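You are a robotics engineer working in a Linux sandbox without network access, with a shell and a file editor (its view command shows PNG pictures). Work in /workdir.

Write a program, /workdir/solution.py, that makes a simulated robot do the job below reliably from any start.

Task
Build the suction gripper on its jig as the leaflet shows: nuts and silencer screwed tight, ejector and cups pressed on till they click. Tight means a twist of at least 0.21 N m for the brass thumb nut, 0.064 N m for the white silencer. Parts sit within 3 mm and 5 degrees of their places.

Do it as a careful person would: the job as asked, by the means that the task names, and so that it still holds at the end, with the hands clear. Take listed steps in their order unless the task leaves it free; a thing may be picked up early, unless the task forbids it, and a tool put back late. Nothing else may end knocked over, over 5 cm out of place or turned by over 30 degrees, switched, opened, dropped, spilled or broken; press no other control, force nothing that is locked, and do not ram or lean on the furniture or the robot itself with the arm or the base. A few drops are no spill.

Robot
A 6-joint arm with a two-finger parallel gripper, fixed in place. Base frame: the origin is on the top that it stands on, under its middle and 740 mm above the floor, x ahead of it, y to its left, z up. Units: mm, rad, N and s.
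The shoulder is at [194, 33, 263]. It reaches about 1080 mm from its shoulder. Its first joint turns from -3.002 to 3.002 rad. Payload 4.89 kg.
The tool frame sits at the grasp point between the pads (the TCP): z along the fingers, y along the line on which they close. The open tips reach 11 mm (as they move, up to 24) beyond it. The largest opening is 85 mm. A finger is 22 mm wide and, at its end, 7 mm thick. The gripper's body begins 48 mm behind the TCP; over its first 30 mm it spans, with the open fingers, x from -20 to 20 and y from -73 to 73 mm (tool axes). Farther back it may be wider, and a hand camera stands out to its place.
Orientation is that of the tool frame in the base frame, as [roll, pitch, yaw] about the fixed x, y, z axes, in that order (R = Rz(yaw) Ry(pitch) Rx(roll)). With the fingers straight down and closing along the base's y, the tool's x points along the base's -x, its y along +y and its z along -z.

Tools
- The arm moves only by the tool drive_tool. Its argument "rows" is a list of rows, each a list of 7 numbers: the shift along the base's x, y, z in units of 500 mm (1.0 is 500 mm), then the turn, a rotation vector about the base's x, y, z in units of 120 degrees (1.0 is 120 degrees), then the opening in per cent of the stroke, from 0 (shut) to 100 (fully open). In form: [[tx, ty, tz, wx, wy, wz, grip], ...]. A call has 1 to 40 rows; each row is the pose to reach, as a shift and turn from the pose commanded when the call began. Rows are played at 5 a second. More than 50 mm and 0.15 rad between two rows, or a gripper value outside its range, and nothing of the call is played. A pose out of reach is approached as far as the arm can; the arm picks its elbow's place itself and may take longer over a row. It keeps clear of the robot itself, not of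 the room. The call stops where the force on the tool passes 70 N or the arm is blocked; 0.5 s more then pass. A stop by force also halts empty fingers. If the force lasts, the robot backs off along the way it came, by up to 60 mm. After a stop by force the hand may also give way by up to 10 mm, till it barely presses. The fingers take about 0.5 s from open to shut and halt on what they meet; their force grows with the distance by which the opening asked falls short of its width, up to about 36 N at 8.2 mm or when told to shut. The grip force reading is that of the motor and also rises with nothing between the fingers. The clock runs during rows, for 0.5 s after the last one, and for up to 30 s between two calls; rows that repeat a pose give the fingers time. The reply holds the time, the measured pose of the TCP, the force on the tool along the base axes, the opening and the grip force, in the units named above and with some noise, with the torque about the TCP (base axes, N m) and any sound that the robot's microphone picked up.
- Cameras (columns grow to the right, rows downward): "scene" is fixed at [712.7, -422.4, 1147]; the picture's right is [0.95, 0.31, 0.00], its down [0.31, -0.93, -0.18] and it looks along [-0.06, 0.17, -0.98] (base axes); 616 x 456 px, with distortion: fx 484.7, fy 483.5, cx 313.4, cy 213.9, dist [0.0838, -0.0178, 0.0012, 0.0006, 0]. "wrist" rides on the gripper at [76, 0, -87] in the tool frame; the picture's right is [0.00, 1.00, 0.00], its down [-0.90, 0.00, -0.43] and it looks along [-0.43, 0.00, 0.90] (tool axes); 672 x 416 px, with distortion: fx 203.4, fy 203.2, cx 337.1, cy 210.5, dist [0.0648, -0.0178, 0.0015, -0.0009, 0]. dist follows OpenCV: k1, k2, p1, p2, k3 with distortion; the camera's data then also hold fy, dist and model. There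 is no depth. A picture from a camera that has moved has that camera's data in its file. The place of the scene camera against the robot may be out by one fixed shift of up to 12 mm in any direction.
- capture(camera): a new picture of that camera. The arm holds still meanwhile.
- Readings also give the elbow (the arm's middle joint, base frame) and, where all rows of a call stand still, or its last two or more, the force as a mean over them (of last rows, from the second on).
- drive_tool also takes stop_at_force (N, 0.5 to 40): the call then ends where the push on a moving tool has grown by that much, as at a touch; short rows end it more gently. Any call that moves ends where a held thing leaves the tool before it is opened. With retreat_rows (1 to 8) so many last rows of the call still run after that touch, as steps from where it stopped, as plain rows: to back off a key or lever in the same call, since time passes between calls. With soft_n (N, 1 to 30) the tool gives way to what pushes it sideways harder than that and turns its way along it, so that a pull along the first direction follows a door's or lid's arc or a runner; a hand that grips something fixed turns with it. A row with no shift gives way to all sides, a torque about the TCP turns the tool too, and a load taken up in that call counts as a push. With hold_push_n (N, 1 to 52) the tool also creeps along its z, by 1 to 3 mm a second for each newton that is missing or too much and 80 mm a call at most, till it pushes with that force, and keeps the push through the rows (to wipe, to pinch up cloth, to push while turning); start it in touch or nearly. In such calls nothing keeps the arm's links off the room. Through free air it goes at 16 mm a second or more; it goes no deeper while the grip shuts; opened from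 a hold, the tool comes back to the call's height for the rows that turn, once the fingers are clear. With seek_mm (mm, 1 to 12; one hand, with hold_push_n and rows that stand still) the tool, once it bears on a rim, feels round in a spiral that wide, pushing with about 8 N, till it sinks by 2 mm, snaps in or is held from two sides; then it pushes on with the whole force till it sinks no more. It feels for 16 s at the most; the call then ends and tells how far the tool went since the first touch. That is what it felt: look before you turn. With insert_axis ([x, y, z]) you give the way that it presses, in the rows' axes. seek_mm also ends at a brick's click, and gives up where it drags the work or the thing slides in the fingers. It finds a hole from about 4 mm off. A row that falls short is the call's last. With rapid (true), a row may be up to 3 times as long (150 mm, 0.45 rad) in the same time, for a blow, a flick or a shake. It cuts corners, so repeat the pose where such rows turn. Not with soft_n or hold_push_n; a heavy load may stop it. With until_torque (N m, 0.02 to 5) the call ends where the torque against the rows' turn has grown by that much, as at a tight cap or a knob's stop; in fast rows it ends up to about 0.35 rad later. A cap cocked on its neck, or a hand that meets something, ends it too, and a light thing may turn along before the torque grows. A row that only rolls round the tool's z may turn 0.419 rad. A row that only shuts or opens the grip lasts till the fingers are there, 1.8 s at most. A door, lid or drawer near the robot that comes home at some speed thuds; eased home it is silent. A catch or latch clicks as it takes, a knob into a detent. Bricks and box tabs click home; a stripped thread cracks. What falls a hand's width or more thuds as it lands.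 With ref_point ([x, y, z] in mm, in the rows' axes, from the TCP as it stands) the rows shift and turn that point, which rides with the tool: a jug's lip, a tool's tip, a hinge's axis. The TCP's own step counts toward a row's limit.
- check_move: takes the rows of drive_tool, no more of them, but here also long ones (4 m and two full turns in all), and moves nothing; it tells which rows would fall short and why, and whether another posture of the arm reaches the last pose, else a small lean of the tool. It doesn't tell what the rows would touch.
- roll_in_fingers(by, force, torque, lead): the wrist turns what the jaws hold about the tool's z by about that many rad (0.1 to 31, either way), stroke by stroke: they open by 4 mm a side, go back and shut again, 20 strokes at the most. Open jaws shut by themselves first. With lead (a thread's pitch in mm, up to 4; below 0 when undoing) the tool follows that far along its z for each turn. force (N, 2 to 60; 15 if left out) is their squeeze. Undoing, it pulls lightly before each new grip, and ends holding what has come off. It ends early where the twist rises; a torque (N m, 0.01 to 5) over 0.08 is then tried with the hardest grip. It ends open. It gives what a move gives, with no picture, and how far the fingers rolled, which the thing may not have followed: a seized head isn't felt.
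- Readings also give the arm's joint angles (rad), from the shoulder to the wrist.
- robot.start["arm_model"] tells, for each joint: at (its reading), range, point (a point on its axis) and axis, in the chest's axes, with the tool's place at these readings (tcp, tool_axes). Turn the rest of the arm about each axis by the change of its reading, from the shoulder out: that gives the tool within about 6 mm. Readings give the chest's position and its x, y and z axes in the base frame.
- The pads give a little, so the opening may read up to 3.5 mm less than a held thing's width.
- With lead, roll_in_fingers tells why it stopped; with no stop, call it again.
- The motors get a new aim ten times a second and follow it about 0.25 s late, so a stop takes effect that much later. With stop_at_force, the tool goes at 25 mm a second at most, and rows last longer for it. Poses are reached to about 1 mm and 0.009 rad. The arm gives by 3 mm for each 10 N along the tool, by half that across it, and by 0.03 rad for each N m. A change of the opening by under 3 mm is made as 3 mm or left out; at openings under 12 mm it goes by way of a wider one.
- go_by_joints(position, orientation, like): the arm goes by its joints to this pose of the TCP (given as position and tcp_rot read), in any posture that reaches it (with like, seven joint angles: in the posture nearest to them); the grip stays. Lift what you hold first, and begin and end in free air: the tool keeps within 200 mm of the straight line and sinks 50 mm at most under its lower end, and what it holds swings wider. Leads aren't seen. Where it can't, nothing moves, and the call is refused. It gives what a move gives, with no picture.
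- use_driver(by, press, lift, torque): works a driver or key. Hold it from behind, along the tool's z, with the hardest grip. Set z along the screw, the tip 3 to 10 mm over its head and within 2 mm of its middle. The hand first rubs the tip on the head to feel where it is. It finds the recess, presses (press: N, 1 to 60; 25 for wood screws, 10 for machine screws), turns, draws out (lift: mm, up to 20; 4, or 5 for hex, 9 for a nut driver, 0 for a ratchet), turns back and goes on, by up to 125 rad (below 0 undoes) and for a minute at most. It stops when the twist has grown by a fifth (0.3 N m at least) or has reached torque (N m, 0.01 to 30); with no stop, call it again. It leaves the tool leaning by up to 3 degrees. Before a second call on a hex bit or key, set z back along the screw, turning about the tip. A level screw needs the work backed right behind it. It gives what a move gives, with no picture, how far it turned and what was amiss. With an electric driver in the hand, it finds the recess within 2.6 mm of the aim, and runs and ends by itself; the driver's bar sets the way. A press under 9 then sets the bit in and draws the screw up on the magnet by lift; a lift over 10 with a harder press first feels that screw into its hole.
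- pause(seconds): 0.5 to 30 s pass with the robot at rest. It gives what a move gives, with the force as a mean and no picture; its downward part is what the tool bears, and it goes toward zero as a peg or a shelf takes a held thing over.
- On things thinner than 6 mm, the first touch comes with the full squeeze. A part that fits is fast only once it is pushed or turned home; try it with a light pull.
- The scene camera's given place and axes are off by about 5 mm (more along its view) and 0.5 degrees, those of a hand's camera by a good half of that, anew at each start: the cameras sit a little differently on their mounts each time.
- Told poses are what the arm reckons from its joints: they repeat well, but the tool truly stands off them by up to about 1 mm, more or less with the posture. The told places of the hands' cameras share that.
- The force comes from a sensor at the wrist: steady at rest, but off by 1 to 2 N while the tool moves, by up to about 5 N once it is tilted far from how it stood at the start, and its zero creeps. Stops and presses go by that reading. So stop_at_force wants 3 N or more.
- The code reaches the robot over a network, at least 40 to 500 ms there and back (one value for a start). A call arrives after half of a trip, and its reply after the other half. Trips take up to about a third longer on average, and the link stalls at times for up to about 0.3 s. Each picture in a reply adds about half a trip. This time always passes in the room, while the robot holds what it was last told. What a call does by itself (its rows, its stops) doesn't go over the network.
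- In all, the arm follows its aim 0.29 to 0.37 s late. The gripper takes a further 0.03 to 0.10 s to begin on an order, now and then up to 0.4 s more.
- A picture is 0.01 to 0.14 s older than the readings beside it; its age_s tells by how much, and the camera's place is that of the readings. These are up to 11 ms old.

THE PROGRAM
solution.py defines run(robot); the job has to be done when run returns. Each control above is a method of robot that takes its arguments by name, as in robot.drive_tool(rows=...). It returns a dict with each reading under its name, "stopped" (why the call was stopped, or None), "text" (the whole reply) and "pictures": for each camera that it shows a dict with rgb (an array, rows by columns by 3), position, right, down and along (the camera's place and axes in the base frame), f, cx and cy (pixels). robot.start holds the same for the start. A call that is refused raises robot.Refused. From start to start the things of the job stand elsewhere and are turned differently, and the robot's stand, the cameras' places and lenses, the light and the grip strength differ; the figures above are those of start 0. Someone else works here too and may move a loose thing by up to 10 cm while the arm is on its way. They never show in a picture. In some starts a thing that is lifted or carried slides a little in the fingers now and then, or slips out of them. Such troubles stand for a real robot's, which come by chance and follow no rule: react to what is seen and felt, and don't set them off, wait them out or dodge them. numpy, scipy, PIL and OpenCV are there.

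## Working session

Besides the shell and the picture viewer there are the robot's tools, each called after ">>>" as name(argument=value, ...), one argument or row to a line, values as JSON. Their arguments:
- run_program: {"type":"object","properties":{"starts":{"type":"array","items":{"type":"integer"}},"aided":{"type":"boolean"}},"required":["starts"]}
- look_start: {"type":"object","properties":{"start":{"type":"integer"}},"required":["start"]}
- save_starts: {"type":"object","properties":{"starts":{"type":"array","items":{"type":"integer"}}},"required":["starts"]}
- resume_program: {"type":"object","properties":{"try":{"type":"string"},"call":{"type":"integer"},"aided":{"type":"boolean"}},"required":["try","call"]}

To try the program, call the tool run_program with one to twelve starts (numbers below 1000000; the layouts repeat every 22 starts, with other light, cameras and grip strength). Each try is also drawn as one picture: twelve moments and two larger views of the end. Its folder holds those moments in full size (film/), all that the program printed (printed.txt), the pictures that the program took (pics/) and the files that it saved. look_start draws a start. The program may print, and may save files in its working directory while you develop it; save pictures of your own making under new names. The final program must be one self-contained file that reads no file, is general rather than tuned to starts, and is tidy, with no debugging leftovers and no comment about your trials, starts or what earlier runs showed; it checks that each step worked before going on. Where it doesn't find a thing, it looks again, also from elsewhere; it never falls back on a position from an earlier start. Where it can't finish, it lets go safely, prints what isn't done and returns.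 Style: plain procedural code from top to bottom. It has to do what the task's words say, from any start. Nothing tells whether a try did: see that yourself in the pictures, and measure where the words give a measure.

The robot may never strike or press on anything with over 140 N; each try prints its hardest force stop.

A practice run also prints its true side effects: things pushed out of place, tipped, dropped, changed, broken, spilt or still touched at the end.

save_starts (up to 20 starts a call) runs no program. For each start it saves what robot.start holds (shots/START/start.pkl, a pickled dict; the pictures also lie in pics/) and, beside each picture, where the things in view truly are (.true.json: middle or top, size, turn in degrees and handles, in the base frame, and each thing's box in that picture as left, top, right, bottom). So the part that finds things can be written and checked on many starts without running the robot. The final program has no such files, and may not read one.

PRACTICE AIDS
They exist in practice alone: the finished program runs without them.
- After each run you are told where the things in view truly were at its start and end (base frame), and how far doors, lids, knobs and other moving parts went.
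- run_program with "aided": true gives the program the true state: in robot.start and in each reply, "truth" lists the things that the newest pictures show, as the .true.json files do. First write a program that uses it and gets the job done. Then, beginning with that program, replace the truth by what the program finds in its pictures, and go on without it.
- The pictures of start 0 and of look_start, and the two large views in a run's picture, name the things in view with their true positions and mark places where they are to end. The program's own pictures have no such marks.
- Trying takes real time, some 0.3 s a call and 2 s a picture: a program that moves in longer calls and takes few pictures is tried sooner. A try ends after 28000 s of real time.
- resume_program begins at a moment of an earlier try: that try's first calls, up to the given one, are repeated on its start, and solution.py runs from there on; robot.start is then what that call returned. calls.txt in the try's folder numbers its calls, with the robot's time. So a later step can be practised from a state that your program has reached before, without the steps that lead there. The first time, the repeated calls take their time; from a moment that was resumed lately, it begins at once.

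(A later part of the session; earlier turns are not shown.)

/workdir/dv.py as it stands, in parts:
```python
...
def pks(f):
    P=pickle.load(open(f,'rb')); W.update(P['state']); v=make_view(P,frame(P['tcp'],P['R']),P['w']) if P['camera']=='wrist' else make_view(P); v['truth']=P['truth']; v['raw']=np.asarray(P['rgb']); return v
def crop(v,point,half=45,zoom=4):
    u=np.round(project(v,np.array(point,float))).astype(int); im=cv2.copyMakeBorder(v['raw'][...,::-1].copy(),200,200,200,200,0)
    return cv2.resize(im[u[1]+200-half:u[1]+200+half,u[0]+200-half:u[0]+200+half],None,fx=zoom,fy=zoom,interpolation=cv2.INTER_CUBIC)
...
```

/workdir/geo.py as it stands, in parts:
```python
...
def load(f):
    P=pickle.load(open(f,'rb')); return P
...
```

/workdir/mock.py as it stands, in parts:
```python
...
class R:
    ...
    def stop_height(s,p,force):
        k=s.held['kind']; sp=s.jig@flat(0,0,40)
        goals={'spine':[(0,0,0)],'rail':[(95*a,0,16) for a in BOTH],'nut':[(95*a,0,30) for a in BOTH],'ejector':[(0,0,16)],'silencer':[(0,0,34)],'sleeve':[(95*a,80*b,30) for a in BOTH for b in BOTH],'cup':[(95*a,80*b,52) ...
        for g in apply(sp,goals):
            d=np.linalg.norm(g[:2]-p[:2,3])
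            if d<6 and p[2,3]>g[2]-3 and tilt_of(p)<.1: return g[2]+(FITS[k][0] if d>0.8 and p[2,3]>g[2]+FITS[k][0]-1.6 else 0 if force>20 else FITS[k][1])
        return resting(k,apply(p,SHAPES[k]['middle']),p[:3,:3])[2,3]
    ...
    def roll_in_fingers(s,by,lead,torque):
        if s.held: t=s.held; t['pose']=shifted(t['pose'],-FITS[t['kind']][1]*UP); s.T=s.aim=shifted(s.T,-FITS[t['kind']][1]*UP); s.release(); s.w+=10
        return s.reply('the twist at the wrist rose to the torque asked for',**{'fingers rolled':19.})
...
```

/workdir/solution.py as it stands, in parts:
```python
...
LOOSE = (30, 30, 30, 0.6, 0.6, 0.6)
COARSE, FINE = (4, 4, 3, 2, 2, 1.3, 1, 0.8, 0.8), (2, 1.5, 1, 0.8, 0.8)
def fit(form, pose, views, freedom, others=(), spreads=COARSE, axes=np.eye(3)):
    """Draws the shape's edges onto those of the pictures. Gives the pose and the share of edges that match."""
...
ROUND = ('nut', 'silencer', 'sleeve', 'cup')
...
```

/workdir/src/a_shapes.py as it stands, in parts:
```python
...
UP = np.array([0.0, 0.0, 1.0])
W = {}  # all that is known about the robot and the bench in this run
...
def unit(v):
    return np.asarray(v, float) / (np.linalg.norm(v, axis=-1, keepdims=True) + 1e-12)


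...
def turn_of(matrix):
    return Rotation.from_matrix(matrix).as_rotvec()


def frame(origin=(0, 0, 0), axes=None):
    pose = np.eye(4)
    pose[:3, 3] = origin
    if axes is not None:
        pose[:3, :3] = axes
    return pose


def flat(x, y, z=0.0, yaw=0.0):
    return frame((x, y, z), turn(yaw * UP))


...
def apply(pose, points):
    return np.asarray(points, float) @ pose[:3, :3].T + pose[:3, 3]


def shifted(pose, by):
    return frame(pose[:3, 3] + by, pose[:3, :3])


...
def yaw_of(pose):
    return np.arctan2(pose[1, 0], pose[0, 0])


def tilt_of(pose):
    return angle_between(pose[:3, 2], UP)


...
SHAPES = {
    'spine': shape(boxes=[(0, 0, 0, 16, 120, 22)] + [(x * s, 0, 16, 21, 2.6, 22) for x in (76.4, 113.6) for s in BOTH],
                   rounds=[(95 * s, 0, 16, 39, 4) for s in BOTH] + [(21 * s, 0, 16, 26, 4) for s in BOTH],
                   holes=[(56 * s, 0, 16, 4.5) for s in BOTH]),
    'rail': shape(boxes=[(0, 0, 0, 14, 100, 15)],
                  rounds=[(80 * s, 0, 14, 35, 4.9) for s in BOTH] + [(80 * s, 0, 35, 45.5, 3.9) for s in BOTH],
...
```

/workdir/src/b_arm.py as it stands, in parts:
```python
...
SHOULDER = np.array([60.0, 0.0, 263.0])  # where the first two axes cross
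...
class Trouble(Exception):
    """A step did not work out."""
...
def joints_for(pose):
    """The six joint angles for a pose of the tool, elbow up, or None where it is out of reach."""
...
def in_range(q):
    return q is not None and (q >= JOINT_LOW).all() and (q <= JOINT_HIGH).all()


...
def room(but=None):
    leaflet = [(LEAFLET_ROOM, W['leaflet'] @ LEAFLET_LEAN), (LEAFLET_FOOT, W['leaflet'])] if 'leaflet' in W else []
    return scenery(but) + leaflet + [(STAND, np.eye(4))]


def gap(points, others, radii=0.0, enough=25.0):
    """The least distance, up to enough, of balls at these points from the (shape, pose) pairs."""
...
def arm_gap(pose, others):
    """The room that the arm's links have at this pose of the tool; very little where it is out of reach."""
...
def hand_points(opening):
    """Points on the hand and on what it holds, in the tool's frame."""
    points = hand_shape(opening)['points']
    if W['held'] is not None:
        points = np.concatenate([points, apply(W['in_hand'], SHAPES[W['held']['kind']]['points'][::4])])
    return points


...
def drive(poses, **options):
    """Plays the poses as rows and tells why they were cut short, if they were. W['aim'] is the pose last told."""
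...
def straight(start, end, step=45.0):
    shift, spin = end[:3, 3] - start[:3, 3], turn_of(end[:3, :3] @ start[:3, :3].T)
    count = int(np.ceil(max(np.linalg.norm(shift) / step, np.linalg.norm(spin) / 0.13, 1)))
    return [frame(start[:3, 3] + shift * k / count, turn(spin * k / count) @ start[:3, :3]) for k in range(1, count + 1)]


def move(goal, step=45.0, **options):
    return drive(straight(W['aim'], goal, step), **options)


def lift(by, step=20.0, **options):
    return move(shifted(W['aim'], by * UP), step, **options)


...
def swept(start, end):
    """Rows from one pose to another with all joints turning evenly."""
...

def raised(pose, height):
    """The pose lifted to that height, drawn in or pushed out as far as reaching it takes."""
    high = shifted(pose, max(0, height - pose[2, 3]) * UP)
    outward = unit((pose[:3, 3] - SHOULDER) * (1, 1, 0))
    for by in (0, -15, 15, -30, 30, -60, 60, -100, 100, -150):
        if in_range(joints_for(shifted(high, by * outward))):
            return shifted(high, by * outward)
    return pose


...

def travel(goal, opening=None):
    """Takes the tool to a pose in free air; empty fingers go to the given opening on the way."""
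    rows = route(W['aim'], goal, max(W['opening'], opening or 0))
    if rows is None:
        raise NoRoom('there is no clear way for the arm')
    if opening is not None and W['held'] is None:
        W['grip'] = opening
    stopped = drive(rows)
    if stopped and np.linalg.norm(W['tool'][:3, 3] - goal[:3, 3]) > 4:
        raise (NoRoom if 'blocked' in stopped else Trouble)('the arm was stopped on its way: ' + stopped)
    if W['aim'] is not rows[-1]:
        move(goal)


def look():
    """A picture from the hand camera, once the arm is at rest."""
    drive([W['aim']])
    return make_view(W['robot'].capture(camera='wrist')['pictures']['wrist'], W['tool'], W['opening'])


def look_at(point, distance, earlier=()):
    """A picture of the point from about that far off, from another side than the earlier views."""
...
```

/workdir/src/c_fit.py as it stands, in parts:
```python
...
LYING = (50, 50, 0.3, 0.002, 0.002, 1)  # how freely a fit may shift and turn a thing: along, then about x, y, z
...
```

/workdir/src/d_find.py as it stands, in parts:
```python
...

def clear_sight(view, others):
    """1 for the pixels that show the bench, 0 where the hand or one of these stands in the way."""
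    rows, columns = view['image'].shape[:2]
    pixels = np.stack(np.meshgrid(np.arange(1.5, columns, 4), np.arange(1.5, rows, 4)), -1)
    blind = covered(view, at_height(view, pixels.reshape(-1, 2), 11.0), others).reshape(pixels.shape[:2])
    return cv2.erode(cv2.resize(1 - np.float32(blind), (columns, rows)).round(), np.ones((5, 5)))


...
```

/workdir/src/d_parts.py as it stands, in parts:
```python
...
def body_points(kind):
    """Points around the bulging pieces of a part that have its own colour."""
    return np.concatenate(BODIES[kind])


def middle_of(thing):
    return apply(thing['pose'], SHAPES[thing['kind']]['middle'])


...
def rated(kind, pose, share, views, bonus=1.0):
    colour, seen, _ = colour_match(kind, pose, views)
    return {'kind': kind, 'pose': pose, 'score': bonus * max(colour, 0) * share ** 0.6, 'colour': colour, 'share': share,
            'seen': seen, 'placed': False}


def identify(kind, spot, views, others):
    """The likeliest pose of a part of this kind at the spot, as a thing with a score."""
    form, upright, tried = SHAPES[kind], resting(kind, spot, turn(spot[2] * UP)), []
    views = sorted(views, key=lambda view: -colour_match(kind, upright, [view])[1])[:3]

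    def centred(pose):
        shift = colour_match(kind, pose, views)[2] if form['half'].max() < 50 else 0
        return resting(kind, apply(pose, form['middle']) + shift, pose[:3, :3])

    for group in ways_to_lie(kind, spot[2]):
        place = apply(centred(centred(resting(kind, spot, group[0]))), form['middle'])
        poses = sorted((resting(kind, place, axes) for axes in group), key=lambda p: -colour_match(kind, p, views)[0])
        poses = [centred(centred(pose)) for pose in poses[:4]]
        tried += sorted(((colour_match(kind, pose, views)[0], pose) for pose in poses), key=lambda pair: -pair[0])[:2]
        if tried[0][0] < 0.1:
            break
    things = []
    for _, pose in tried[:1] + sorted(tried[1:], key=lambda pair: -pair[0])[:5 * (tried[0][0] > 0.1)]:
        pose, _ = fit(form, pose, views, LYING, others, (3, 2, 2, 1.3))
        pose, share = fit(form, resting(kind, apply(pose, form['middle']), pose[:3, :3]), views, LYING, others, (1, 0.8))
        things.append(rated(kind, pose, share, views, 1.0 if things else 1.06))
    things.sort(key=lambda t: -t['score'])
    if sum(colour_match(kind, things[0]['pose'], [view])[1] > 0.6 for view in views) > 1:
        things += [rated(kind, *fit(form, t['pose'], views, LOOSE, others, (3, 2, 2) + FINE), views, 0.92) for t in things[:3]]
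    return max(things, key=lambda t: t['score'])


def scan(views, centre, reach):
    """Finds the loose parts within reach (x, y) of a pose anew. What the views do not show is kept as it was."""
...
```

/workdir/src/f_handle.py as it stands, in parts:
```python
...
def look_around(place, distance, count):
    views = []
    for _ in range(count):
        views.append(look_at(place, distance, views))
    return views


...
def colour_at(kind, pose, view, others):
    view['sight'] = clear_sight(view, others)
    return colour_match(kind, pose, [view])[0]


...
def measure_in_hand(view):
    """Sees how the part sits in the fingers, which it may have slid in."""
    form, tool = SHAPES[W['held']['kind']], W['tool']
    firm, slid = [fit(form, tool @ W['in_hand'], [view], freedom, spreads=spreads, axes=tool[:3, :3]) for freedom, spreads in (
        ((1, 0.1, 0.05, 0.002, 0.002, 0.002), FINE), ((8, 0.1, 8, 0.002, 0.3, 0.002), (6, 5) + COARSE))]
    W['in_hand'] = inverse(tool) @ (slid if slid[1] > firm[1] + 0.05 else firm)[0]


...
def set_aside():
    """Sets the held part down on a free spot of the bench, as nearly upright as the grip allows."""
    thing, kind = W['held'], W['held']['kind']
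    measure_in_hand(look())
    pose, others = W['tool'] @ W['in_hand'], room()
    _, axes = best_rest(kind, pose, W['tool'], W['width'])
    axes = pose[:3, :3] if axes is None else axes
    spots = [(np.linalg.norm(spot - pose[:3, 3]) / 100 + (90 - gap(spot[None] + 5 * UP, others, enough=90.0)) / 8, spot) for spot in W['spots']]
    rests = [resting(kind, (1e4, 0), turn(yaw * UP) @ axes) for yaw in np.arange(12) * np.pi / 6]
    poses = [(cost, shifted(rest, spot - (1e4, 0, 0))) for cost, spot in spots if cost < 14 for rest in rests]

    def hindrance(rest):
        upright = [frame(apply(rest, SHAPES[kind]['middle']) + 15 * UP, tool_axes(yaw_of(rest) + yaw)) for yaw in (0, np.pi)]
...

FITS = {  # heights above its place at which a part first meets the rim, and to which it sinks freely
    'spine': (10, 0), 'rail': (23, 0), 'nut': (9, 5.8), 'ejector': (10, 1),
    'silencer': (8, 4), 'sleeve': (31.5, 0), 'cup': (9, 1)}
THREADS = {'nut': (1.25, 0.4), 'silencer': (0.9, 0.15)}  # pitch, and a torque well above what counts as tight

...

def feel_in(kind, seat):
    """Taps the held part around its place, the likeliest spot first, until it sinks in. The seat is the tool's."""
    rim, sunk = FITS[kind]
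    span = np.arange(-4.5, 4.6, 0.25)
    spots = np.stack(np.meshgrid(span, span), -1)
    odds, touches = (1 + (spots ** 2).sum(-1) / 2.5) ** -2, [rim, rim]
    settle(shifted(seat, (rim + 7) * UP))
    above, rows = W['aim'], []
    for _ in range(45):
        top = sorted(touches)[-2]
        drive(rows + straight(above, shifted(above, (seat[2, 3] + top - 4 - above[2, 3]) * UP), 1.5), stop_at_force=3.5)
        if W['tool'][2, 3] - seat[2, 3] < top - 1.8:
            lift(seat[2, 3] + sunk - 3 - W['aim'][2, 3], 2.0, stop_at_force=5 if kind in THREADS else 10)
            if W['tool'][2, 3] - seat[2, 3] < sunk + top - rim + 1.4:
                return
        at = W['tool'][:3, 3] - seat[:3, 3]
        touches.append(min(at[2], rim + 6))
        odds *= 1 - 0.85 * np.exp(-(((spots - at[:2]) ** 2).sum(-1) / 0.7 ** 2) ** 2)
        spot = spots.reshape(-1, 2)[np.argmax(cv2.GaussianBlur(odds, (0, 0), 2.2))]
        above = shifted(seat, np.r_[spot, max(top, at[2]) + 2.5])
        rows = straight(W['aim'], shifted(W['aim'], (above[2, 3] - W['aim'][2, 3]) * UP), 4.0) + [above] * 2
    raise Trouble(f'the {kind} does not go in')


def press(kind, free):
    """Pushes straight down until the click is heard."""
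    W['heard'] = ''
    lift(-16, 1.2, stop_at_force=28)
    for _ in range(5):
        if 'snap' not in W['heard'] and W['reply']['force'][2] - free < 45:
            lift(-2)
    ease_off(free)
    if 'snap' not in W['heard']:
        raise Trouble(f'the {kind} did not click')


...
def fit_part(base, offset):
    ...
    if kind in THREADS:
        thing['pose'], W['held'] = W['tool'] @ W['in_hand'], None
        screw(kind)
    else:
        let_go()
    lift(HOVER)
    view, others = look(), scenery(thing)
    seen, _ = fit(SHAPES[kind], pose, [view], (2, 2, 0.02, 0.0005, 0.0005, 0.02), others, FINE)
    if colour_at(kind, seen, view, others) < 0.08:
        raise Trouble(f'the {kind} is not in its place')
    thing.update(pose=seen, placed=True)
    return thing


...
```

```bash
cd /workdir && python3 - <<'EOF'
p='src/b_arm.py'; s=open(p).read()
a=s.index("def raised"); b=s.index("def travel")
s=s[:a]+'''def raised(pose, height, radius=0):
    """The pose lifted to that height and pushed out to that radius at least, or as near to this as the arm gets."""
    outward = (pose[:3, 3] - SHOULDER) * (1, 1, 0)
    high = shifted(pose, max(0, height - pose[2, 3]) * UP + max(0, radius - np.linalg.norm(outward)) * unit(outward))
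    for by in (0, -15, 15, -30, 30, -60, 60, -100, 100, -150):
        if in_range(joints_for(shifted(high, by * unit(outward)))):
            return shifted(high, by * unit(outward))
    return pose


def route(start, goal, opening):
    """Rows that lead clear of everything known: up, across and down, as low as that can be done."""
    points, others, best = hand_points(opening), room(), (-np.inf, None)
    if joints_for(start) is None or joints_for(goal) is None:
        return straight(start, goal) if np.linalg.norm(start[:3, 3] - goal[:3, 3]) < 30 else None

    def space(pose):
        hand, reach = apply(pose, points), arm_gap(pose, others)
        return min(gap(hand, others, enough=12.0), hand[:, 2].min() - 38, 12.0 if reach == -1000 else reach + 4)

    ends = [(pose[:3, 3], 12 - space(pose)) for pose in (start, goal)]
    for radius, height in product((0, 400), (0, 100, 130, 160, 200, 260, 330, 400)):
        a, b = raised(start, height, radius), raised(goal, height, radius)
        rows, least = straight(start, a) + swept(a, b) + straight(b, goal), 12.0
        for pose in (p for one, two in zip([start] + rows, rows) for p in straight(one, two, 25.0)):
            excused = max(0, *(lack - 0.15 * np.linalg.norm(pose[:3, 3] - end) for end, lack in ends))
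            least = min(least, space(pose) + excused)
            if least < best[0]:
                break
        if least > best[0] + 1:
            best = least, rows
        if least >= 11:
            break
    return best[1] if best[0] > 2 else None


'''+s[b:]
open(p,'w').write(s)
EOF
cat > devfoot.py <<'EOF'


# ================= dev harness
import pickle, time, traceback, os
np.set_printoptions(suppress=True, precision=2, linewidth=200)
def pp(T): return f"{T[:3,3].round(1)} y{np.degrees(yaw_of(T)):.1f} ax{T[:3,2].round(2)}"
_print=print; _log=[]
def log(*a):
    if not _log: _log.append(open('log.txt','w'))
    _print(*a,file=_log[0],flush=True)
def print(*a): log('!!',*a); _print(*a)
class Spy:
    def __init__(s, robot, n=0): s.r=robot; s.n=n; s.start=robot.start; s.Refused=robot.Refused; s.truth=robot.start.get('truth'); s.clock=0
    def __getattr__(s, name):
        def call(**kw):
            r=getattr(s.r,name)(**kw); s.n+=1; s.clock=r.get('clock',s.clock)
            if name=='capture':
                s.truth=r.get('truth')
                P=dict(r['pictures'][kw['camera']]); P['tcp']=W['tool'][:3,3]; P['R']=W['tool'][:3,:3]; P['w']=W['opening']; P['truth']=s.truth; P['camera']=kw['camera']
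                P['rgb']=cv2.imencode('.png',np.asarray(P['rgb'],np.uint8))[1]
                P['state']={k:v for k,v in W.items() if k in('jig','board','leaflet','eye','things','held','in_hand','tone','mount')}
                pickle.dump(P,open(f'v{s.n:04d}.pkl','wb'))
                log(f'      #{s.n} capture')
            elif 'position' in r:
                o={k:v for k,v in kw.items() if k!='rows'}
                extra=[l.replace('the force on the tool changed by as much as was asked','FORCE').split('; the commanded pose')[0][:300] for l in r['text'].split('\n') if l.split(':')[0] not in('clock','position','tcp_rot','force','torque','grip_width','finger_force','joint angles','elbow','chest position','chest axes','truth','mean force',"joints allow a turn about the tool's z of")]
                log(f"      #{s.n} {name[:5]} {len(kw.get('rows',[]))} {list(o.values()) or ''} t{r['clock']} p{r['position']} F{r['force']} w{r['grip_width']}/{r['finger_force']}",*extra)
            return r
        return call
def tell(kind,pose):
    m=apply(pose,SHAPES[kind]['middle']); c=[t for t in W['robot'].truth or [] if t['name'].endswith(kind) and np.linalg.norm(t['centre']-m)<40]
    if not c: return ''
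    t=min(c,key=lambda t:np.linalg.norm(t['centre']-m)); return f"err{(m-t['centre']).round(1)} T{t['tilt']}"
def desc(t): return f"{t['kind']}{middle_of(t).round().astype(int)} T{np.degrees(tilt_of(t['pose'])):.0f} {t['score']:.2f}={t['colour']:.2f}*{t['share']:.2f} {tell(t['kind'],t['pose'])}"
def wrap(name,before=None,after=None):
    f=globals()[name]
    def g(*a,**k):
        b=before and before(*a,**k)
        if isinstance(b,str): log(b)
        r=f(*a,**k)
        if after: log(after(r,b,*a,**k))
        return r
    globals()[name]=g
def _ck(step,*a):
    if step.__name__ in('mount','clear_jig'):
        S={k:v for k,v in W.items() if k!='robot'}; S['_n']=W['robot'].n; pickle.dump(S,open(f"ck_{W['robot'].n}.pkl",'wb'))
    return f"== {step.__name__} {a[0] if a and isinstance(a[0],str) else ''} call {W['robot'].n} t{W['robot'].clock} real {time.time()-_t0:.0f}"
_t0=time.time()
wrap('until_done',_ck)
wrap('scan',lambda v,c,r:list(W['things']),lambda r,b,*a:'  scan: '+' | '.join(desc(t) for t in W['things'] if not any(t is x for x in b)))
wrap('calibrate',None,lambda r,b,v:f"  calibrate {r} {pp(W['jig'])} eye {W['eye'][:3,3]} {turn_of(W['eye'][:3,:3])*100}")
wrap('fit_leaflet',lambda v:W['leaflet'],lambda r,b,v:f"  leaflet {r} {pp(b)} -> {pp(W['leaflet'])}")
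wrap('pick',lambda t,tool,w,o:f"  pick {desc(t)} tool {pp(tool)} open {o:.0f}",lambda r,b,t,*a:f"  picked w{W['opening']} in_hand {pp(W['in_hand'])}")
wrap('measure_in_hand',lambda v:W['in_hand'],lambda r,b,v:f"  in_hand moved {(W['in_hand'][:3,3]-b[:3,3]).round(1)} {np.degrees(turn_of(W['in_hand'][:3,:3]@b[:3,:3].T)).round(1)} {tell(W['held']['kind'],W['tool']@W['in_hand'])}")
wrap('feel_in',lambda k,seat:(W['robot'].n,log('  feel',k,pp(seat))),lambda r,b,k,seat:f"  in after {W['robot'].n-b[0]} calls at {(W['tool'][:3,3]-seat[:3,3]).round(1)}")
wrap('screw',None,lambda r,b,k:f"  screwed {r:.1f}")
wrap('colour_at',None,lambda r,b,k,p,*a:f"  colour {k} {r:.2f} {pp(p)} {tell(k,p)}")
wrap('let_go',lambda:f"  let go {W['held']['kind']} {pp(W['tool']@W['in_hand'])} tool ax {W['tool'][:3,2]}")
_run=run
def run(robot):
    try: _run(Spy(robot))
    except BaseException: log(traceback.format_exc()); raise
    log('real',time.time()-_t0)
EOF
python3 - <<'EOF'
p='/workdir/dv.py'; s=open(p).read()
s=s.replace("    P=pickle.load(open(f,'rb')); W.update(P['state']); v=","    P=pickle.load(open(f,'rb')); W.update(P['state'])\n    if P['rgb'].ndim<3: P['rgb']=cv2.imdecode(P['rgb'],1)\n    v=")
open(p,'w').write(s)
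EOF
export OMP_NUM_THREADS=1 OPENBLAS_NUM_THREADS=1; (timeout 570 python3 mock.py 15 5 > /tmp/ma.txt 2>&1 &) ; timeout 570 python3 mock.py 12 17 > /tmp/mb.txt 2>&1; sleep 10; cat /tmp/ma.txt /tmp/mb.txt | cut -c1-700; cat mk.sh; df -h /workdir | tail -1
```

```text
15 28s 445 118 2023  cup(622 T0 L0->T0 L0) sleeve(494 T0 L0->T0 L0) rail(250 T0 L23->T0 L23) ejector(178 T0 L46->T0 L46) silencer(800 T90 L34->T0 L56) cup(999 T0 L23->T0 L23) [The gripper is built.]
5 26s 437 118 1996  spine(282 T0 L11->T0 L11) rail(215 T0 L23->T0 L23) rail(284 T0 L11->T0 L11) ejector(124 T0 L46->T0 L46) silencer(829 T90 L34->T0 L56) cup(988 T0 L23->T0 L23) [The gripper is built.]
12 30s 454 123 2124  leaflet->[141. 171.] nut(426 T0 L0->T0 L0) rail(279 T0 L11->T0 L11) ejector(239 T0 L46->T0 L46) silencer(680 T90 L34->T0 L56) leaflet->[  1. 171.] [The gripper is built.]
17 27s 413 108 1890  rail(256 T0 L11->T0 L11) nut(971 T0 L11->T0 L11) ejector(137 T0 L34->T0 L34) silencer(688 T90 L46->T0 L44) [The gripper is built.]
#!/bin/bash
# dev build: src + dev harness + experiment
cd /workdir; (for f in src/[a-z]_*.py; do cat $f; echo; echo; done; cat devfoot.py; cat "$@") > solution.py
/dev/vda        252G  2.0G   80G   3% /
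```

```bash
cd /workdir && python3 - <<'EOF'
p='src/d_parts.py'; s=open(p).read()
s=s.replace("things.append(rated(kind, pose, share, views, 1.0 if things else 1.06))","things.append(rated(kind, pose, share, views, 1.0 if things else 1.06 if kind in ROUND else 1.15))")
s=s.replace('''        things += [rated(kind, *fit(form, t['pose'], views, LOOSE, others, (3, 2, 2) + FINE), views, 0.92) for t in things[:3]]
''','''        leaning = [fit(form, t['pose'], views, LOOSE, others, (3, 2, 2) + FINE) for t in things[:3]]
        things += [rated(kind, pose, share, views, 0.92) for pose, share in leaning if kind not in ROUND or tilt_of(pose) > 0.12]
''')
open(p,'w').write(s)
EOF
./mk.sh /dev/null; python3 -c "import runpy; runpy.run_path('solution.py')"
```

```text
(no output)
```

>>> run_program(
  starts=[11],
  aided=true,
)

```text
start 11: the program ran to its end; ended at 831 s after 398 calls; force stops 0; side effects: none; picture: runs/024_start11/film.png
truly, at the start (base frame, mm): gripper spine middle [395.0, -554.0, 20.0], turned 169.0 degrees; black cup rail middle [299.0, -235.0, 23.0], turned -168.0 degrees; yellow buffer sleeve middle [882.0, -475.0, 19.0], turned -155.0 degrees; yellow buffer sleeve middle [780.0, -303.0, 19.0], turned 92.0 degrees; black cup rail middle [200.0, -324.0, 23.0], turned -2.0 degrees; yellow buffer sleeve middle [569.0, -509.0, 11.0], turned 154.0 degrees; yellow buffer sleeve middle [834.0, -437.0, 19.0], turned 10.0 degrees; brass thumb nut middle [431.0, -303.0, 18.0], turned -37.0 degrees; blue suction cup middle [894.0, -157.0, 17.0], turned -2.0 degrees; blue suction cup middle [787.0, -531.0, 17.0], turned -78.0 degrees; brass thumb nut middle [440.0, -405.0, 18.0], turned -115.0 degrees; blue suction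 cup middle [700.0, -413.0, 25.0], turned 133.0 degrees; blue suction cup middle [680.0, -237.0, 17.0], turned 150.0 degrees; red vacuum ejector middle [92.0, -354.0, 13.0], turned -4.0 degrees; white silencer middle [582.0, -415.0, 21.0], turned -144.0 degrees; leaflet middle [621.0, -93.0, 133.0], turned 0.0 degrees
truly, at the end (base frame, mm): gripper spine middle [500.0, -360.0, 60.0], turned 180.0 degrees; black cup rail middle [405.0, -359.0, 79.0], turned 180.0 degrees; yellow buffer sleeve middle [882.0, -475.0, 19.0], turned -155.0 degrees; yellow buffer sleeve middle [780.0, -303.0, 19.0], turned 92.0 degrees; black cup rail middle [595.0, -360.0, 79.0], turned 0.0 degrees; yellow buffer sleeve middle [569.0, -509.0, 11.0], turned 154.0 degrees; yellow buffer sleeve middle [834.0, -437.0, 19.0], turned 10.0 degrees; brass thumb nut middle [595.0, -361.0, 78.0], turned -93.0 degrees; blue suction cup middle [894.0, -157.0, 17.0], turned -2.0 degrees; blue suction cup middle [787.0, -531.0, 17.0], turned -78.0 degrees; brass thumb nut middle [260.0, -301.0, 8.0], turned -157.0 degrees; blue suction cup middle [700.0, -413.0, 25.0], turned 133.0 degrees; blue suction cup middle [680.0, -237.0, 17.0], turned 150.0 degrees; red vacuum ejector middle [92.0, -354.0, 13.0], turned -4.0 degrees; white silencer middle [622.0, -542.0, 11.0], turned -53.0 degrees; leaflet middle [621.0, -93.0, 133.0], turned 0.0 degrees
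Trying again: the spine does not go in.
Trying again: the nut does not go in.
Trying again: the nut is not in its place.
Trying again: the hand does not get to the nut's place.
Trying again: the leaflet has nowhere to go.
Trying again: the hand does not get to the nut's place.
Trying again: the leaflet has nowhere to go.
Trying again: the hand does not get to the nut's place.
Giving up: the hand does not get to the nut's place.
Not fitted: 2 x nut, 1 x ejector, 1 x silencer, 4 x sleeve, 4 x cup.
```

```bash
cd /workdir; grep -v "^      #" runs/024_start11/log.txt | cut -c1-420
```

```text
== find_bench  call 0 t0 real 0
  calibrate True [ 500.2 -360.4    0. ] y0.2 ax[0. 0. 1.] eye [-2.23 -0.33 -0.32] [-0.02 -0.29  0.2 ]
  leaflet True [ 632.9 -191.     0. ] y1.0 ax[0. 0. 1.] -> [ 630.9 -188.4    0.5] y0.7 ax[-0.  0.  1.]
  scan: rail[ 200 -326   23] T0 0.84=0.86*0.76 err[ 0.1 -2.  -0.2] T0 | sleeve[ 570 -510   11] T0 0.78=0.89*0.73 err[ 0.7 -0.7 -0.1] T0 | ejector[  92 -355   13] T0 0.75=0.82*0.68 err[ 0.4 -0.9 -0.1] T0 | nut[ 431 -304   18] T0 0.72=0.80*0.76 err[-0.1 -1.2  0. ] T0 | rail[ 299 -237   23] T0 0.71=0.81*0.63 err[ 0.3 -1.8  0.1] T0 | cup[ 680 -236   17] T0 0.71=0.87*0.64 err[-0.5  0.7 -0.3] T0 | sleeve[ 780 -304   19] T0
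== clear_jig  call 38 t52.9 real 44
  scan: nut[ 432 -304   18] T0 0.73=0.81*0.76 err[ 0.5 -0.8 -0.1] T0
  pick nut[ 432 -304   18] T0 0.73=0.81*0.76 err[ 0.5 -0.8 -0.1] T0 tool [ 431.5 -303.8   38.1] y120.0 ax[ 0.  0. -1.] open 42
  colour nut 0.76 [ 431.6 -304.     9.8] y0.6 ax[-0. -0.  1.] err[ 0.6 -1.  -0.2] T0
  picked w27.5 in_hand [ 0.  -0.  28.1] y119.4 ax[ 0.  0. -1.]
  in_hand moved [ 0.1  0.1 -0. ] [ 0. -0.  0.] err[ 0.6 -0.7 -0.8] T1
  in_hand moved [-0.1  0.   0. ] [-0.  0. -0.] err[-0.1 -0.4 -0.4] T1
  let go nut [ 289.9 -421.9    0.1] y-29.6 ax[0. 0. 1.] tool ax [-0.  0. -1.]
  scan: silencer[ 583 -416   21] T90 0.45=0.67*0.51 err[ 1.  -1.  -0.2] T90
  pick silencer[ 583 -416   21] T90 0.45=0.67*0.51 err[ 1.  -1.  -0.2] T90 tool [ 582.9 -416.    40.1] y128.4 ax[ 0.  0. -1.] open 46
  colour silencer 0.69 [ 569.4 -426.3   20.8] y-52.3 ax[0.79 0.61 0.  ] err[ 1.  -0.9 -0.2] T90
  picked w34.0 in_hand [ -0.1 -17.1  19.1] y180.0 ax[ 0.  1. -0.]
  in_hand moved [-0.5  0.   0. ] [-0.  0.  0.] err[ 0.3 -0.9 -0.5] T90
  in_hand moved [ 0.4 -0.   0. ] [-0. -0.  0.] err[ 0.5 -0.9 -0. ] T89
  let go silencer [ 607.6 -550.2   10.7] y-51.9 ax[0.79 0.61 0.01] tool ax [ 0.  0. -1.]
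  scan: nut[ 440 -405   18] T0 0.69=0.77*0.77 err[ 0.1 -0.2 -0. ] T0
  pick nut[ 440 -405   18] T0 0.69=0.77*0.77 err[ 0.1 -0.2 -0. ] T0 tool [ 440.1 -405.2   38.2] y-110.0 ax[-0.  0. -1.] open 42
  colour nut 0.74 [ 440.  -405.1    9.9] y-0.4 ax[ 0. -0.  1.] err[-0.  -0.1 -0.1] T0
  picked w30.0 in_hand [-0.5  0.  27.9] y-109.8 ax[ 0. -0. -1.]
  in_hand moved [-0.1  0.  -0. ] [ 0. -0.  0.] err[0.1 0.2 0.1] T1
  in_hand moved [-0.5 -0.   0. ] [0. 0. 0.] err[ 0.4 -0.1 -0.7] T1
  let go nut [ 260.3 -361.4   -0.2] y-30.2 ax[ 0. -0.  1.] tool ax [-0.  0. -1.]
== mount spine call 110 t174.2 real 119
  scan: spine[ 383 -553   19] T0 0.48=0.72*0.40 err[-11.9   1.4  -0.6] T0
  pick spine[ 383 -553   19] T0 0.48=0.72*0.40 err[-11.9   1.4  -0.6] T0 tool [ 383.1 -552.6   25.4] y169.5 ax[ 0.  0. -1.] open 56
  colour spine 0.75 [ 384.6 -553.    -0. ] y169.4 ax[-0.  0.  1.] err[-10.4   1.   -0.5] T0
  picked w44.1 in_hand [-0.2 -0.  25.4] y0.0 ax[ 0.  0. -1.]
  in_hand moved [-1.4 -0.1  0.5] [ 0.   0.3 -0.1] err[-9. -0. -0.] T0
  feel spine [ 498.6 -360.3   65.9] y-179.9 ax[ 0.  0. -1.]
!! Trying again: the spine does not go in.
  in_hand moved [-0.2 -0.1 -0. ] [-0.   0.1 -0.1] err[-8.7 -0.4 -0.9] T0
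  in_hand moved [ 0.2 -0.  -0. ] [-0.   0.1  0.1] err[-7.8  4.5 -0.8] T0
  let go spine [ 411.2 -540.5   -0.6] y150.5 ax[-0.  0.  1.] tool ax [ 0.01 -0.   -1.  ]
  scan: spine[ 418 -545   19] T0 0.65=0.79*0.57 err[-0.7  0.4 -0.6] T0
  pick spine[ 418 -545   19] T0 0.65=0.79*0.57 err[-0.7  0.4 -0.6] T0 tool [ 418.4 -544.6   25.5] y150.6 ax[ 0.  0. -1.] open 56
  colour spine 0.76 [ 418.8 -544.8    0. ] y150.5 ax[-0.  0.  1.] err[-0.3  0.2 -0.5] T0
  picked w44.1 in_hand [-0.2 -0.  25.5] y-0.0 ax[ 0.  0. -1.]
  in_hand moved [ 0.6 -0.4 -0. ] [-0.  -0.  -0.3] err[-0.3 -0.3  0.3] T0
  feel spine [ 500.8 -360.1   65.5] y180.0 ax[-0. -0. -1.]
  in after 5 calls at [-0.1 -0.2 -0.1]
  let go spine [ 500.4 -360.5   39.9] y-179.7 ax[-0. -0.  1.] tool ax [-0.  0. -1.]
  colour spine 0.43 [ 500.1 -360.5   40. ] y-179.7 ax[-0. -0.  1.] err[ 0.1 -0.5 -0.5] T0
== mount rail call 210 t348.0 real 252
  scan: rail[ 200 -325   23] T0 0.85=0.87*0.76 err[ 0.1 -1.1 -0.3] T0 | nut[ 261 -362    8] T0 0.81=0.85*0.84 err[0.8 0.  0. ] T0
  pick rail[ 200 -325   23] T0 0.85=0.87*0.76 err[ 0.1 -1.1 -0.3] T0 tool [ 200.1 -325.1   30.1] y87.8 ax[ 0. -0. -1.] open 42
  colour rail 0.88 [ 199.9 -325.    -0.2] y87.8 ax[-0.  0.  1.] err[-0.1 -1.  -0.5] T0
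  picked w30.0 in_hand [ 0.4 -0.  30.5] y0.0 ax[-0.  0. -1.]
  in_hand moved [-0.1  0.1 -0.8] [-0.  -0.2 -0. ] err[-0.3 -0.4 -0.6] T0
  feel rail [ 595.2 -360.7   85.7] y90.3 ax[-0.  0. -1.]
  in after 3 calls at [-0.4 -0.1  0.2]
  let go rail [ 594.9 -360.5   56.4] y90.2 ax[-0. -0.  1.] tool ax [ 0.  0. -1.]
  colour rail 0.74 [ 595.3 -360.5   56. ] y90.3 ax[-0. -0.  1.] err[ 0.3 -0.5 -0.2] T0
== mount rail call 236 t388.3 real 282
  scan: rail[ 300 -236   22] T0 0.76=0.88*0.62 err[ 0.8 -1.  -0.7] T0
  pick rail[ 300 -236   22] T0 0.76=0.88*0.62 err[ 0.8 -1.  -0.7] T0 tool [ 299.9 -236.    29.7] y101.9 ax[-0. -0. -1.] open 42
  colour rail 0.89 [ 299.5 -235.7   -0.3] y101.9 ax[0. 0. 1.] err[ 0.5 -0.7 -0.6] T0
  picked w30.0 in_hand [-0.3 -0.  30. ] y-0.0 ax[-0.  0. -1.]
  in_hand moved [-0.1  0.2 -0. ] [-0.   0.  -0.1] err[ 0.2 -0.5 -0.4] T0
  feel rail [ 405.9 -360.3   86. ] y90.3 ax[-0. -0. -1.]
  in after 3 calls at [-0.2  0.2 -0.5]
  let go rail [ 405.7 -360.5   55.6] y90.5 ax[0. 0. 1.] tool ax [-0. -0. -1.]
  colour rail 0.75 [ 405.7 -360.6   56. ] y90.7 ax[-0. -0.  1.] err[-0.3 -0.6 -0.3] T0
== mount nut call 263 t427.6 real 308
  scan: nut[ 291 -422    8] T0 0.79=0.85*0.80 err[ 0.6 -0.6 -0. ] T0 | nut[ 261 -362    8] T0 0.77=0.85*0.77 err[ 0.5 -0.2 -0. ] T0
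  pick nut[ 261 -362    8] T0 0.77=0.85*0.77 err[ 0.5 -0.2 -0. ] T0 tool [ 260.5 -362.2   28.2] y180.0 ax[ 0.  0. -1.] open 42
  colour nut 0.84 [ 260.5 -362.2   -0.1] y-0.0 ax[ 0. -0.  1.] err[ 0.5 -0.2 -0.1] T0
  picked w29.6 in_hand [-0.2  0.  28.5] y180.0 ax[-0. -0. -1.]
  in_hand moved [ 0.3 -0.1  0. ] [-0.  0.  0.] err[ 0.   0.3 -0.2] T1
  feel nut [ 595.4 -360.4   98.5] y-149.7 ax[ 0.  0. -1.]
!! Trying again: the nut does not go in.
  in_hand moved [ 1.6 -0.1  0. ] [-0.  0.  0.] err[-0.1 -0.7 -0.1] T1
  in_hand moved [-0.3 -0.   0. ] [-0.  0.  0.] err[-0.2 -0.5 -0.1] T1
  let go nut [ 260.2 -301.8    0.2] y0.5 ax[-0. -0.  1.] tool ax [ 0.01  0.   -1.  ]
  scan: nut[ 290 -421    8] T0 0.77=0.84*0.80 err[ 0.3 -0.4 -0.1] T0
  pick nut[ 290 -421    8] T0 0.77=0.84*0.80 err[ 0.3 -0.4 -0.1] T0 tool [ 290.3 -421.4   28.1] y70.0 ax[-0.  0. -1.] open 42
  colour nut 0.79 [ 290.2 -421.3   -0.1] y0.1 ax[ 0. -0.  1.] err[ 0.2 -0.3 -0.1] T0
  picked w30.0 in_hand [ 0.1  0.  28.2] y69.8 ax[-0. -0. -1.]
  in_hand moved [-0.8  0.1 -0. ] [ 0.  0. -0.] err[ 0.4 -0.7 -0. ] T1
  feel nut [ 595.  -360.6   98.2] y99.6 ax[ 0. -0. -1.]
  in after 24 calls at [-0.4  1.   8.1]
  screwed 7.6
  colour nut 0.00 [ 594.8 -360.9   70. ] y29.8 ax[-0.  0.  1.] err[-0.2  0.1  0. ] T0
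!! Trying again: the nut is not in its place.
!! Trying again: the hand does not get to the nut's place.
!! Trying again: the leaflet has nowhere to go.
!! Trying again: the hand does not get to the nut's place.
!! Trying again: the leaflet has nowhere to go.
!! Trying again: the hand does not get to the nut's place.
!! Giving up: the hand does not get to the nut's place.
!! Not fitted: 2 x nut, 1 x ejector, 1 x silencer, 4 x sleeve, 4 x cup.
real 591.7035655975342
```

```bash
cd /workdir && awk '/feel nut/{n++} n==1' runs/024_start11/log.txt | head -32 | cut -c1-170; echo ...;  awk '/feel nut/{n++} n==2' runs/024_start11/log.txt | sed -n '18,34p' | cut -c1-250; echo; awk '/feel spine/{n++} n==1' runs/024_start11/log.txt | head -12 | cut -c1-170
```

```text
  feel nut [ 595.4 -360.4   98.5] y-149.7 ax[ 0.  0. -1.]
      #280 drive 1  t452.3 p[595.2, -360.0, 114.6] F[-0.4, 0.0, -0.6] w29.6/42.9
      #281 drive 8 [3.5] t454.8 p[595.2, -360.4, 105.8] F[-0.4, -0.4, -0.3] w29.2/42.7 stopped in row 8: FORCE
      #282 drive 9 [3.5] t456.0 p[595.3, -360.4, 106.0] F[-0.6, -0.7, -1.4] w29.2/43.0 stopped in row 3: FORCE
      #283 drive 8 [3.5] t458.4 p[596.4, -360.4, 106.0] F[-0.4, 0.0, 0.2] w27.9/42.5 stopped in row 8: FORCE
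      #284 drive 8 [3.5] t460.6 p[595.5, -361.0, 106.5] F[-0.4, 0.5, 0.6] w27.9/43.0 stopped in row 8: FORCE
      #285 drive 8 [3.5] t463.0 p[595.6, -360.5, 106.3] F[0.0, -0.6, 0.4] w27.9/42.3 stopped in row 8: FORCE
      #286 drive 8 [3.5] t465.5 p[595.5, -359.8, 106.4] F[-0.4, -0.5, 0.5] w27.9/42.6 stopped in row 8: FORCE
      #287 drive 8 [3.5] t467.7 p[594.0, -359.8, 106.3] F[0.3, -0.3, 0.1] w27.9/42.9 stopped in row 8: FORCE
      #288 drive 8 [3.5] t470.1 p[594.6, -360.8, 106.4] F[-0.2, 0.1, 0.7] w27.9/43.0 stopped in row 8: FORCE
      #289 drive 8 [3.5] t472.3 p[595.4, -361.2, 106.2] F[-0.9, 0.6, 0.0] w27.9/42.7 stopped in row 8: FORCE
      #290 drive 8 [3.5] t474.8 p[595.8, -359.6, 106.0] F[0.1, 0.0, 0.3] w27.9/42.8 stopped in row 8: FORCE
      #291 drive 8 [3.5] t477.0 p[596.3, -361.8, 107.5] F[-0.4, -0.2, 0.5] w27.9/42.9 stopped in row 8: FORCE
      #292 drive 8 [3.5] t479.5 p[595.1, -359.1, 106.2] F[-0.2, -0.1, 0.0] w27.9/42.5 stopped in row 8: FORCE
      #293 drive 8 [3.5] t481.6 p[594.3, -361.8, 107.2] F[-1.2, 0.2, 0.7] w27.9/42.4 stopped in row 8: FORCE
      #294 drive 8 [3.5] t483.7 p[596.3, -359.2, 106.8] F[-0.7, -0.3, -1.0] w27.9/43.0 stopped in row 7: FORCE
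      #295 drive 8 [3.5] t486.0 p[598.7, -360.4, 107.2] F[-0.1, 0.1, 0.4] w27.9/43.1 stopped in row 8: FORCE
      #296 drive 8 [3.5] t487.9 p[596.0, -360.6, 107.6] F[-0.2, -0.7, -0.1] w27.9/42.7 stopped in row 7: FORCE
      #297 drive 8 [3.5] t490.2 p[597.9, -361.4, 107.5] F[-0.7, -0.5, 0.3] w27.9/42.4 stopped in row 8: FORCE
      #298 drive 8 [3.5] t491.3 p[596.6, -360.2, 106.8] F[-0.3, -0.6, -1.1] w27.5/42.7 stopped in row 3: FORCE
      #299 drive 8 [3.5] t493.3 p[594.1, -360.5, 107.7] F[-0.2, 0.1, 0.4] w27.5/42.5 stopped in row 7: FORCE
      #300 drive 8 [3.5] t495.6 p[595.3, -363.3, 107.6] F[-0.4, -0.4, 0.0] w27.5/42.6 stopped in row 8: FORCE
      #301 drive 8 [3.5] t497.7 p[595.2, -361.7, 107.6] F[-0.6, -0.4, 0.3] w27.5/42.6 stopped in row 8: FORCE
      #302 drive 8 [3.5] t499.7 p[594.4, -358.5, 107.7] F[-0.6, -0.3, -0.3] w27.5/43.2 stopped in row 7: FORCE
      #303 drive 8 [3.5] t502.0 p[596.9, -360.3, 106.4] F[-1.8, 0.0, 0.1] w27.5/43.0 stopped in row 8: FORCE
      #304 drive 8 [3.5] t504.1 p[594.2, -360.4, 107.7] F[-0.2, -0.6, 0.5] w27.5/42.5 stopped in row 8: FORCE
      #305 drive 8 [3.5] t506.3 p[595.9, -358.6, 107.1] F[0.7, -1.4, -1.0] w27.5/42.9 stopped in row 8: FORCE
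      #306 drive 8 [3.5] t508.4 p[592.6, -360.8, 107.7] F[0.2, -0.3, 0.5] w27.5/43.2 stopped in row 8: FORCE
      #307 drive 8 [3.5] t510.5 p[596.8, -358.9, 106.0] F[-0.8, 0.1, -4.8] w27.5/43.3 stopped in row 7: FORCE
      #308 drive 9 [3.5] t513.1 p[598.3, -362.0, 107.6] F[-0.5, 0.0, 0.2] w27.5/43.0 stopped in row 9: FORCE
      #309 drive 8 [3.5] t515.3 p[596.2, -361.4, 107.8] F[-0.3, -0.1, 0.3] w27.5/43.0 stopped in row 8: FORCE
      #310 drive 8 [3.5] t517.5 p[593.7, -361.2, 107.6] F[-0.4, 0.0, 0.1] w27.5/42.9 stopped in row 8: FORCE
...
      #372 drive 8 [3.5] t620.6 p[596.7, -361.0, 107.8] F[-0.5, -0.5, 0.1] w29.2/43.0 stopped in row 8: FORCE
      #373 drive 8 [3.5] t622.8 p[595.3, -359.3, 107.5] F[-0.8, -0.4, 0.2] w29.2/42.6 stopped in row 8: FORCE
      #374 drive 8 [3.5] t625.1 p[594.5, -361.4, 106.1] F[0.2, 0.4, -0.2] w29.2/42.5 stopped in row 8: FORCE
      #375 drive 9 [3.5] t626.4 p[594.2, -361.2, 109.3] F[-0.5, -0.2, -0.3] w29.2/42.2 stopped in row 3: FORCE
      #376 drive 8 [3.5] t628.8 p[597.5, -360.0, 107.8] F[-0.9, -0.6, 0.7] w29.2/42.7 stopped in row 8: FORCE
      #377 drive 8 [3.5] t631.2 p[592.6, -360.8, 107.7] F[-0.7, -0.5, 0.6] w29.2/42.9 stopped in row 8: FORCE
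      #378 drive 8 [3.5] t633.6 p[594.6, -359.4, 106.3] F[0.4, 0.1, 0.3] w27.5/43.1 stopped in row 8: FORCE
      #379 drive 3 [5] t634.8 p[594.6, -359.6, 106.3] F[0.4, -0.4, 0.1] w27.5/42.3 stopped in row 3: FORCE
  in after 24 calls at [-0.4  1.   8.1]
      #380 roll_ 0 [25, 1.25, 0.4] t700.5 p[595.1, -360.8, 103.5] F[-0.8, 0.1, -0.5] w42.0/0.0 fingers rolled: 17.802 strokes: 7
      #381 roll_ 0 [25, 1.25, 0.4] t762.9 p[595.5, -360.7, 99.5] F[-0.3, 0.3, 0.1] w42.0/0.0 fingers rolled: 15.708 strokes: 6
      #382 roll_ 0 [25, 1.25, 0.4] t799.1 p[594.9, -360.2, 98.4] F[-0.7, -0.1, -0.4] w42.0/0.0 fingers rolled: 4.59 strokes: 4 stopped: the twist at the wrist rose to the torque asked for
      #383 roll_ 0 [25, 1.25, 0.4] t811.4 p[594.7, -360.5, 98.5] F[-0.3, 0.3, 0.4] w42.0/0.1 fingers rolled: 0.0 strokes: 2 stopped: the twist at the wrist rose to the torque asked for
  screwed 7.6
      #384 drive 3  t812.8 p[594.6, -360.4, 148.6] F[-0.4, -0.2, 0.1] w42.0/0.0
      #385 drive 1  t813.7 p[594.6, -360.3, 148.6] F[-0.1, -0.3, -0.1] w42.0/0.1
      #386 capture

  feel spine [ 498.6 -360.3   65.9] y-179.9 ax[ 0.  0. -1.]
      #127 drive 1  t198.4 p[498.2, -360.0, 83.2] F[-0.3, -0.6, -4.5] w44.1/42.4
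      #128 drive 8 [3.5] t200.5 p[497.9, -359.9, 76.3] F[0.1, -0.2, -4.0] w44.1/42.5 stopped in row 8: FORCE
      #129 drive 8 [3.5] t202.5 p[498.7, -360.9, 76.3] F[-0.1, 0.1, -3.1] w44.1/42.8 stopped in row 7: FORCE
      #130 drive 8 [3.5] t204.7 p[499.4, -360.0, 76.5] F[-0.2, -0.6, -2.7] w44.1/42.6 stopped in row 8: FORCE
      #131 drive 8 [3.5] t206.9 p[497.9, -360.6, 76.5] F[-0.2, 0.2, -2.6] w44.1/42.8 stopped in row 8: FORCE
      #132 drive 8 [3.5] t209.1 p[498.4, -359.3, 76.4] F[-0.9, -0.4, -3.1] w44.1/42.8 stopped in row 8: FORCE
      #133 drive 8 [3.5] t211.3 p[499.8, -361.5, 76.4] F[0.0, 0.7, 0.4] w44.1/42.8 stopped in row 8: FORCE
      #134 drive 8 [3.5] t213.4 p[498.5, -361.1, 76.9] F[-0.5, -0.4, -4.0] w44.1/42.4 stopped in row 8: FORCE
      #135 drive 8 [3.5] t215.6 p[497.1, -361.6, 76.4] F[-1.0, 0.0, -1.7] w44.1/42.6 stopped in row 8: FORCE
      #136 drive 8 [3.5] t217.8 p[499.7, -359.5, 76.4] F[-0.3, -0.3, -2.6] w44.1/42.4 stopped in row 8: FORCE
      #137 drive 8 [3.5] t220.0 p[496.9, -359.8, 76.2] F[-0.4, -0.5, -2.6] w44.1/42.5 stopped in row 8: FORCE
```

```bash
cd /workdir && python3 - <<'EOF'
p='src/f_handle.py'; s=open(p).read()
a=s.index("FITS = {"); b=s.index("THREADS =")
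s=s[:a]+'''FITS = {  # the height above its place at which a part meets the rim, and how far it then sinks freely
    'spine': (10, 10), 'rail': (23, 23), 'nut': (9.2, 1.6), 'ejector': (10, 9),
    'silencer': (8, 3), 'sleeve': (31.5, 31.5), 'cup': (9, 8)}
'''+s[b:]
a=s.index("def feel_in"); b=s.index("def press")
s=s[:a]+'''def feel_in(kind, seat):
    """Taps the held part around its place, the likeliest spot first, until it sinks in. The seat is the tool's.

    The first tap is made beside the place, to feel how high the rim is.
    """
    rim, sink = FITS[kind]
    span = np.arange(-4.5, 4.6, 0.25)
    spots = np.stack(np.meshgrid(span, span), -1)
    odds = (1 + (spots ** 2).sum(-1) / 2.5) ** -2
    move(shifted(seat, 3.5 * seat[:3, 1] + (rim + 8) * UP))
    lift(-12, 1.5, stop_at_force=3.5)
    rim = W['tool'][2, 3] - seat[2, 3] if W['tool'][2, 3] - seat[2, 3] > rim - 3 else rim
    for _ in range(36):
        spot = spots.reshape(-1, 2)[np.argmax(cv2.GaussianBlur(odds, (0, 0), 2.2))]
        out, above = shifted(W['aim'], (seat[2, 3] + rim + 2.5 - W['aim'][2, 3]) * UP), shifted(seat, np.r_[spot, rim + 2.5])
        down = straight(above, shifted(above, -(sink + 5) * UP), 1.5)
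        drive(straight(W['aim'], out, 4.0) + [out, above, above] + down, stop_at_force=3.5)
        if 1.5 < seat[2, 3] + rim - W['tool'][2, 3] < sink - 1:
            lift(down[-1][2, 3] - W['aim'][2, 3], 2.0, stop_at_force=10)
        if seat[2, 3] + rim - W['tool'][2, 3] > max(0.6 * sink, sink - 2.2):
            return
        odds *= 1 - 0.85 * np.exp(-(((spots - W['tool'][:2, 3] + seat[:2, 3]) ** 2).sum(-1) / 0.7 ** 2) ** 2)
    raise Trouble(f'the {kind} does not go in')


'''+s[b:]
s=s.replace("    view['sight'] = clear_sight(view, others)\n    return colour_match","    view['sight'] = clear_sight(view, others, apply(pose, body_points(kind))[:, 2].mean())\n    return colour_match")
s=s.replace('''    measure_in_hand(look())
    pose, others = W['tool'] @ W['in_hand'], room()''','''    pose, others = W['tool'] @ W['in_hand'], room()''')
s=s.replace('''    if colour_at(kind, seen, view, others) < 0.08:
        raise Trouble(f'the {kind} is not in its place')
''','''    if colour_at(kind, seen, view, others) < 0.08 and colour_at(kind, pose, look_at(pose[:3, 3], 190, [view]), others) < 0.08:
        W['things'] = [t for t in W['things'] if t is not thing]
        scan(look_around(pose[:3, 3] * (1, 1, 0), 320, 2), W['jig'], (300, 300))
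        raise Trouble(f'the {kind} is not in its place')
''')
open(p,'w').write(s)
p='src/d_find.py'; s=open(p).read()
s=s.replace('''def clear_sight(view, others):
    """1 for the pixels that show the bench, 0 where the hand or one of these stands in the way."""''','''def clear_sight(view, others, height=11.0):
    """1 for the pixels that see down to that height, 0 where the hand or one of these stands in the way."""''').replace("pixels.reshape(-1, 2), 11.0), others)","pixels.reshape(-1, 2), height), others)")
open(p,'w').write(s)
p='src/d_parts.py'; s=open(p).read()
s=s.replace('''    things.sort(key=lambda t: -t['score'])
''','''    things.sort(key=lambda t: -t['score'])
    if form['half'][0] > 50 and things[0]['score'] > 0.15:
        slid = [fit(form, things[0]['pose'] @ frame((x, 0, 0)), views, LYING, others, FINE) for x in range(-18, 19, 4)]
        things = sorted(things + [rated(kind, *max(slid, key=lambda found: found[1]), views, 1.15)], key=lambda t: -t['score'])
''')
open(p,'w').write(s)
p='mock.py'; s=open(p).read()
s=s.replace("0 if force>20 else FITS[k][1])","0 if force>20 else FITS[k][0]-FITS[k][1])").replace("-FITS[t['kind']][1]*UP","(FITS[t['kind']][1]-FITS[t['kind']][0])*UP").replace("p[2,3]>g[2]+FITS[k][0]-1.6","p[2,3]>g[2]+FITS[k][0]-1.6 or d>2")
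open(p,'w').write(s)
EOF
grep -n "capture" runs/024_start11/log.txt | awk '{print $2}' | tr '\n' ' '; grep -n "scan: spine" -B8 runs/024_start11/log.txt | grep capture
cat > t20.py <<'EOF'
from dv import *
def tell(truth,t):
    m=middle_of(t); c=[x for x in truth or [] if x['name'].endswith(t['kind']) and np.linalg.norm(x['centre']-m)<30]
    d=f"{t['kind']}{m.round().astype(int)} T{np.degrees(tilt_of(t['pose'])):.0f} {t['score']:.2f}={t['colour']:.2f}*{t['share']:.2f}"
    if not c: return 'FALSE '+d
    x=min(c,key=lambda x:np.linalg.norm(x['centre']-m)); return d+f" err{(m-x['centre']).round(1)} T{x['tilt']}"
def rescan(run,ns,place,reach=70):
    V=[pks(f'runs/{run}/v{n:04d}.pkl') for n in ns]; old=list(W['things']); t0=time.time(); scan(V,flat(*place),(reach,reach))
    print('%.1fs'%(time.time()-t0),' | '.join(tell(V[-1]['truth'],t) for t in W['things'] if not any(t is x for x in old))); return V
EOF
```

```text
#1 #5 #8 #11 #14 #17 #20 #23 #26 #29 #32 #35 #38 #41 #44 #47 #53 #56 #65 #68 #71 #78 #81 #90 #93 #96 #102 #105 #113 #116 #119 #126 #175 #178 #187 #190 #193 #200 #210 #213 #216 #220 #227 #236 #239 #242 #245 #254 #263 #266 #269 #272 #279 #328 #331 #341 #344 #347 #355 #386 #391 #396 140-      #113 capture
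143-      #116 capture
224-      #187 capture
227-      #190 capture
```

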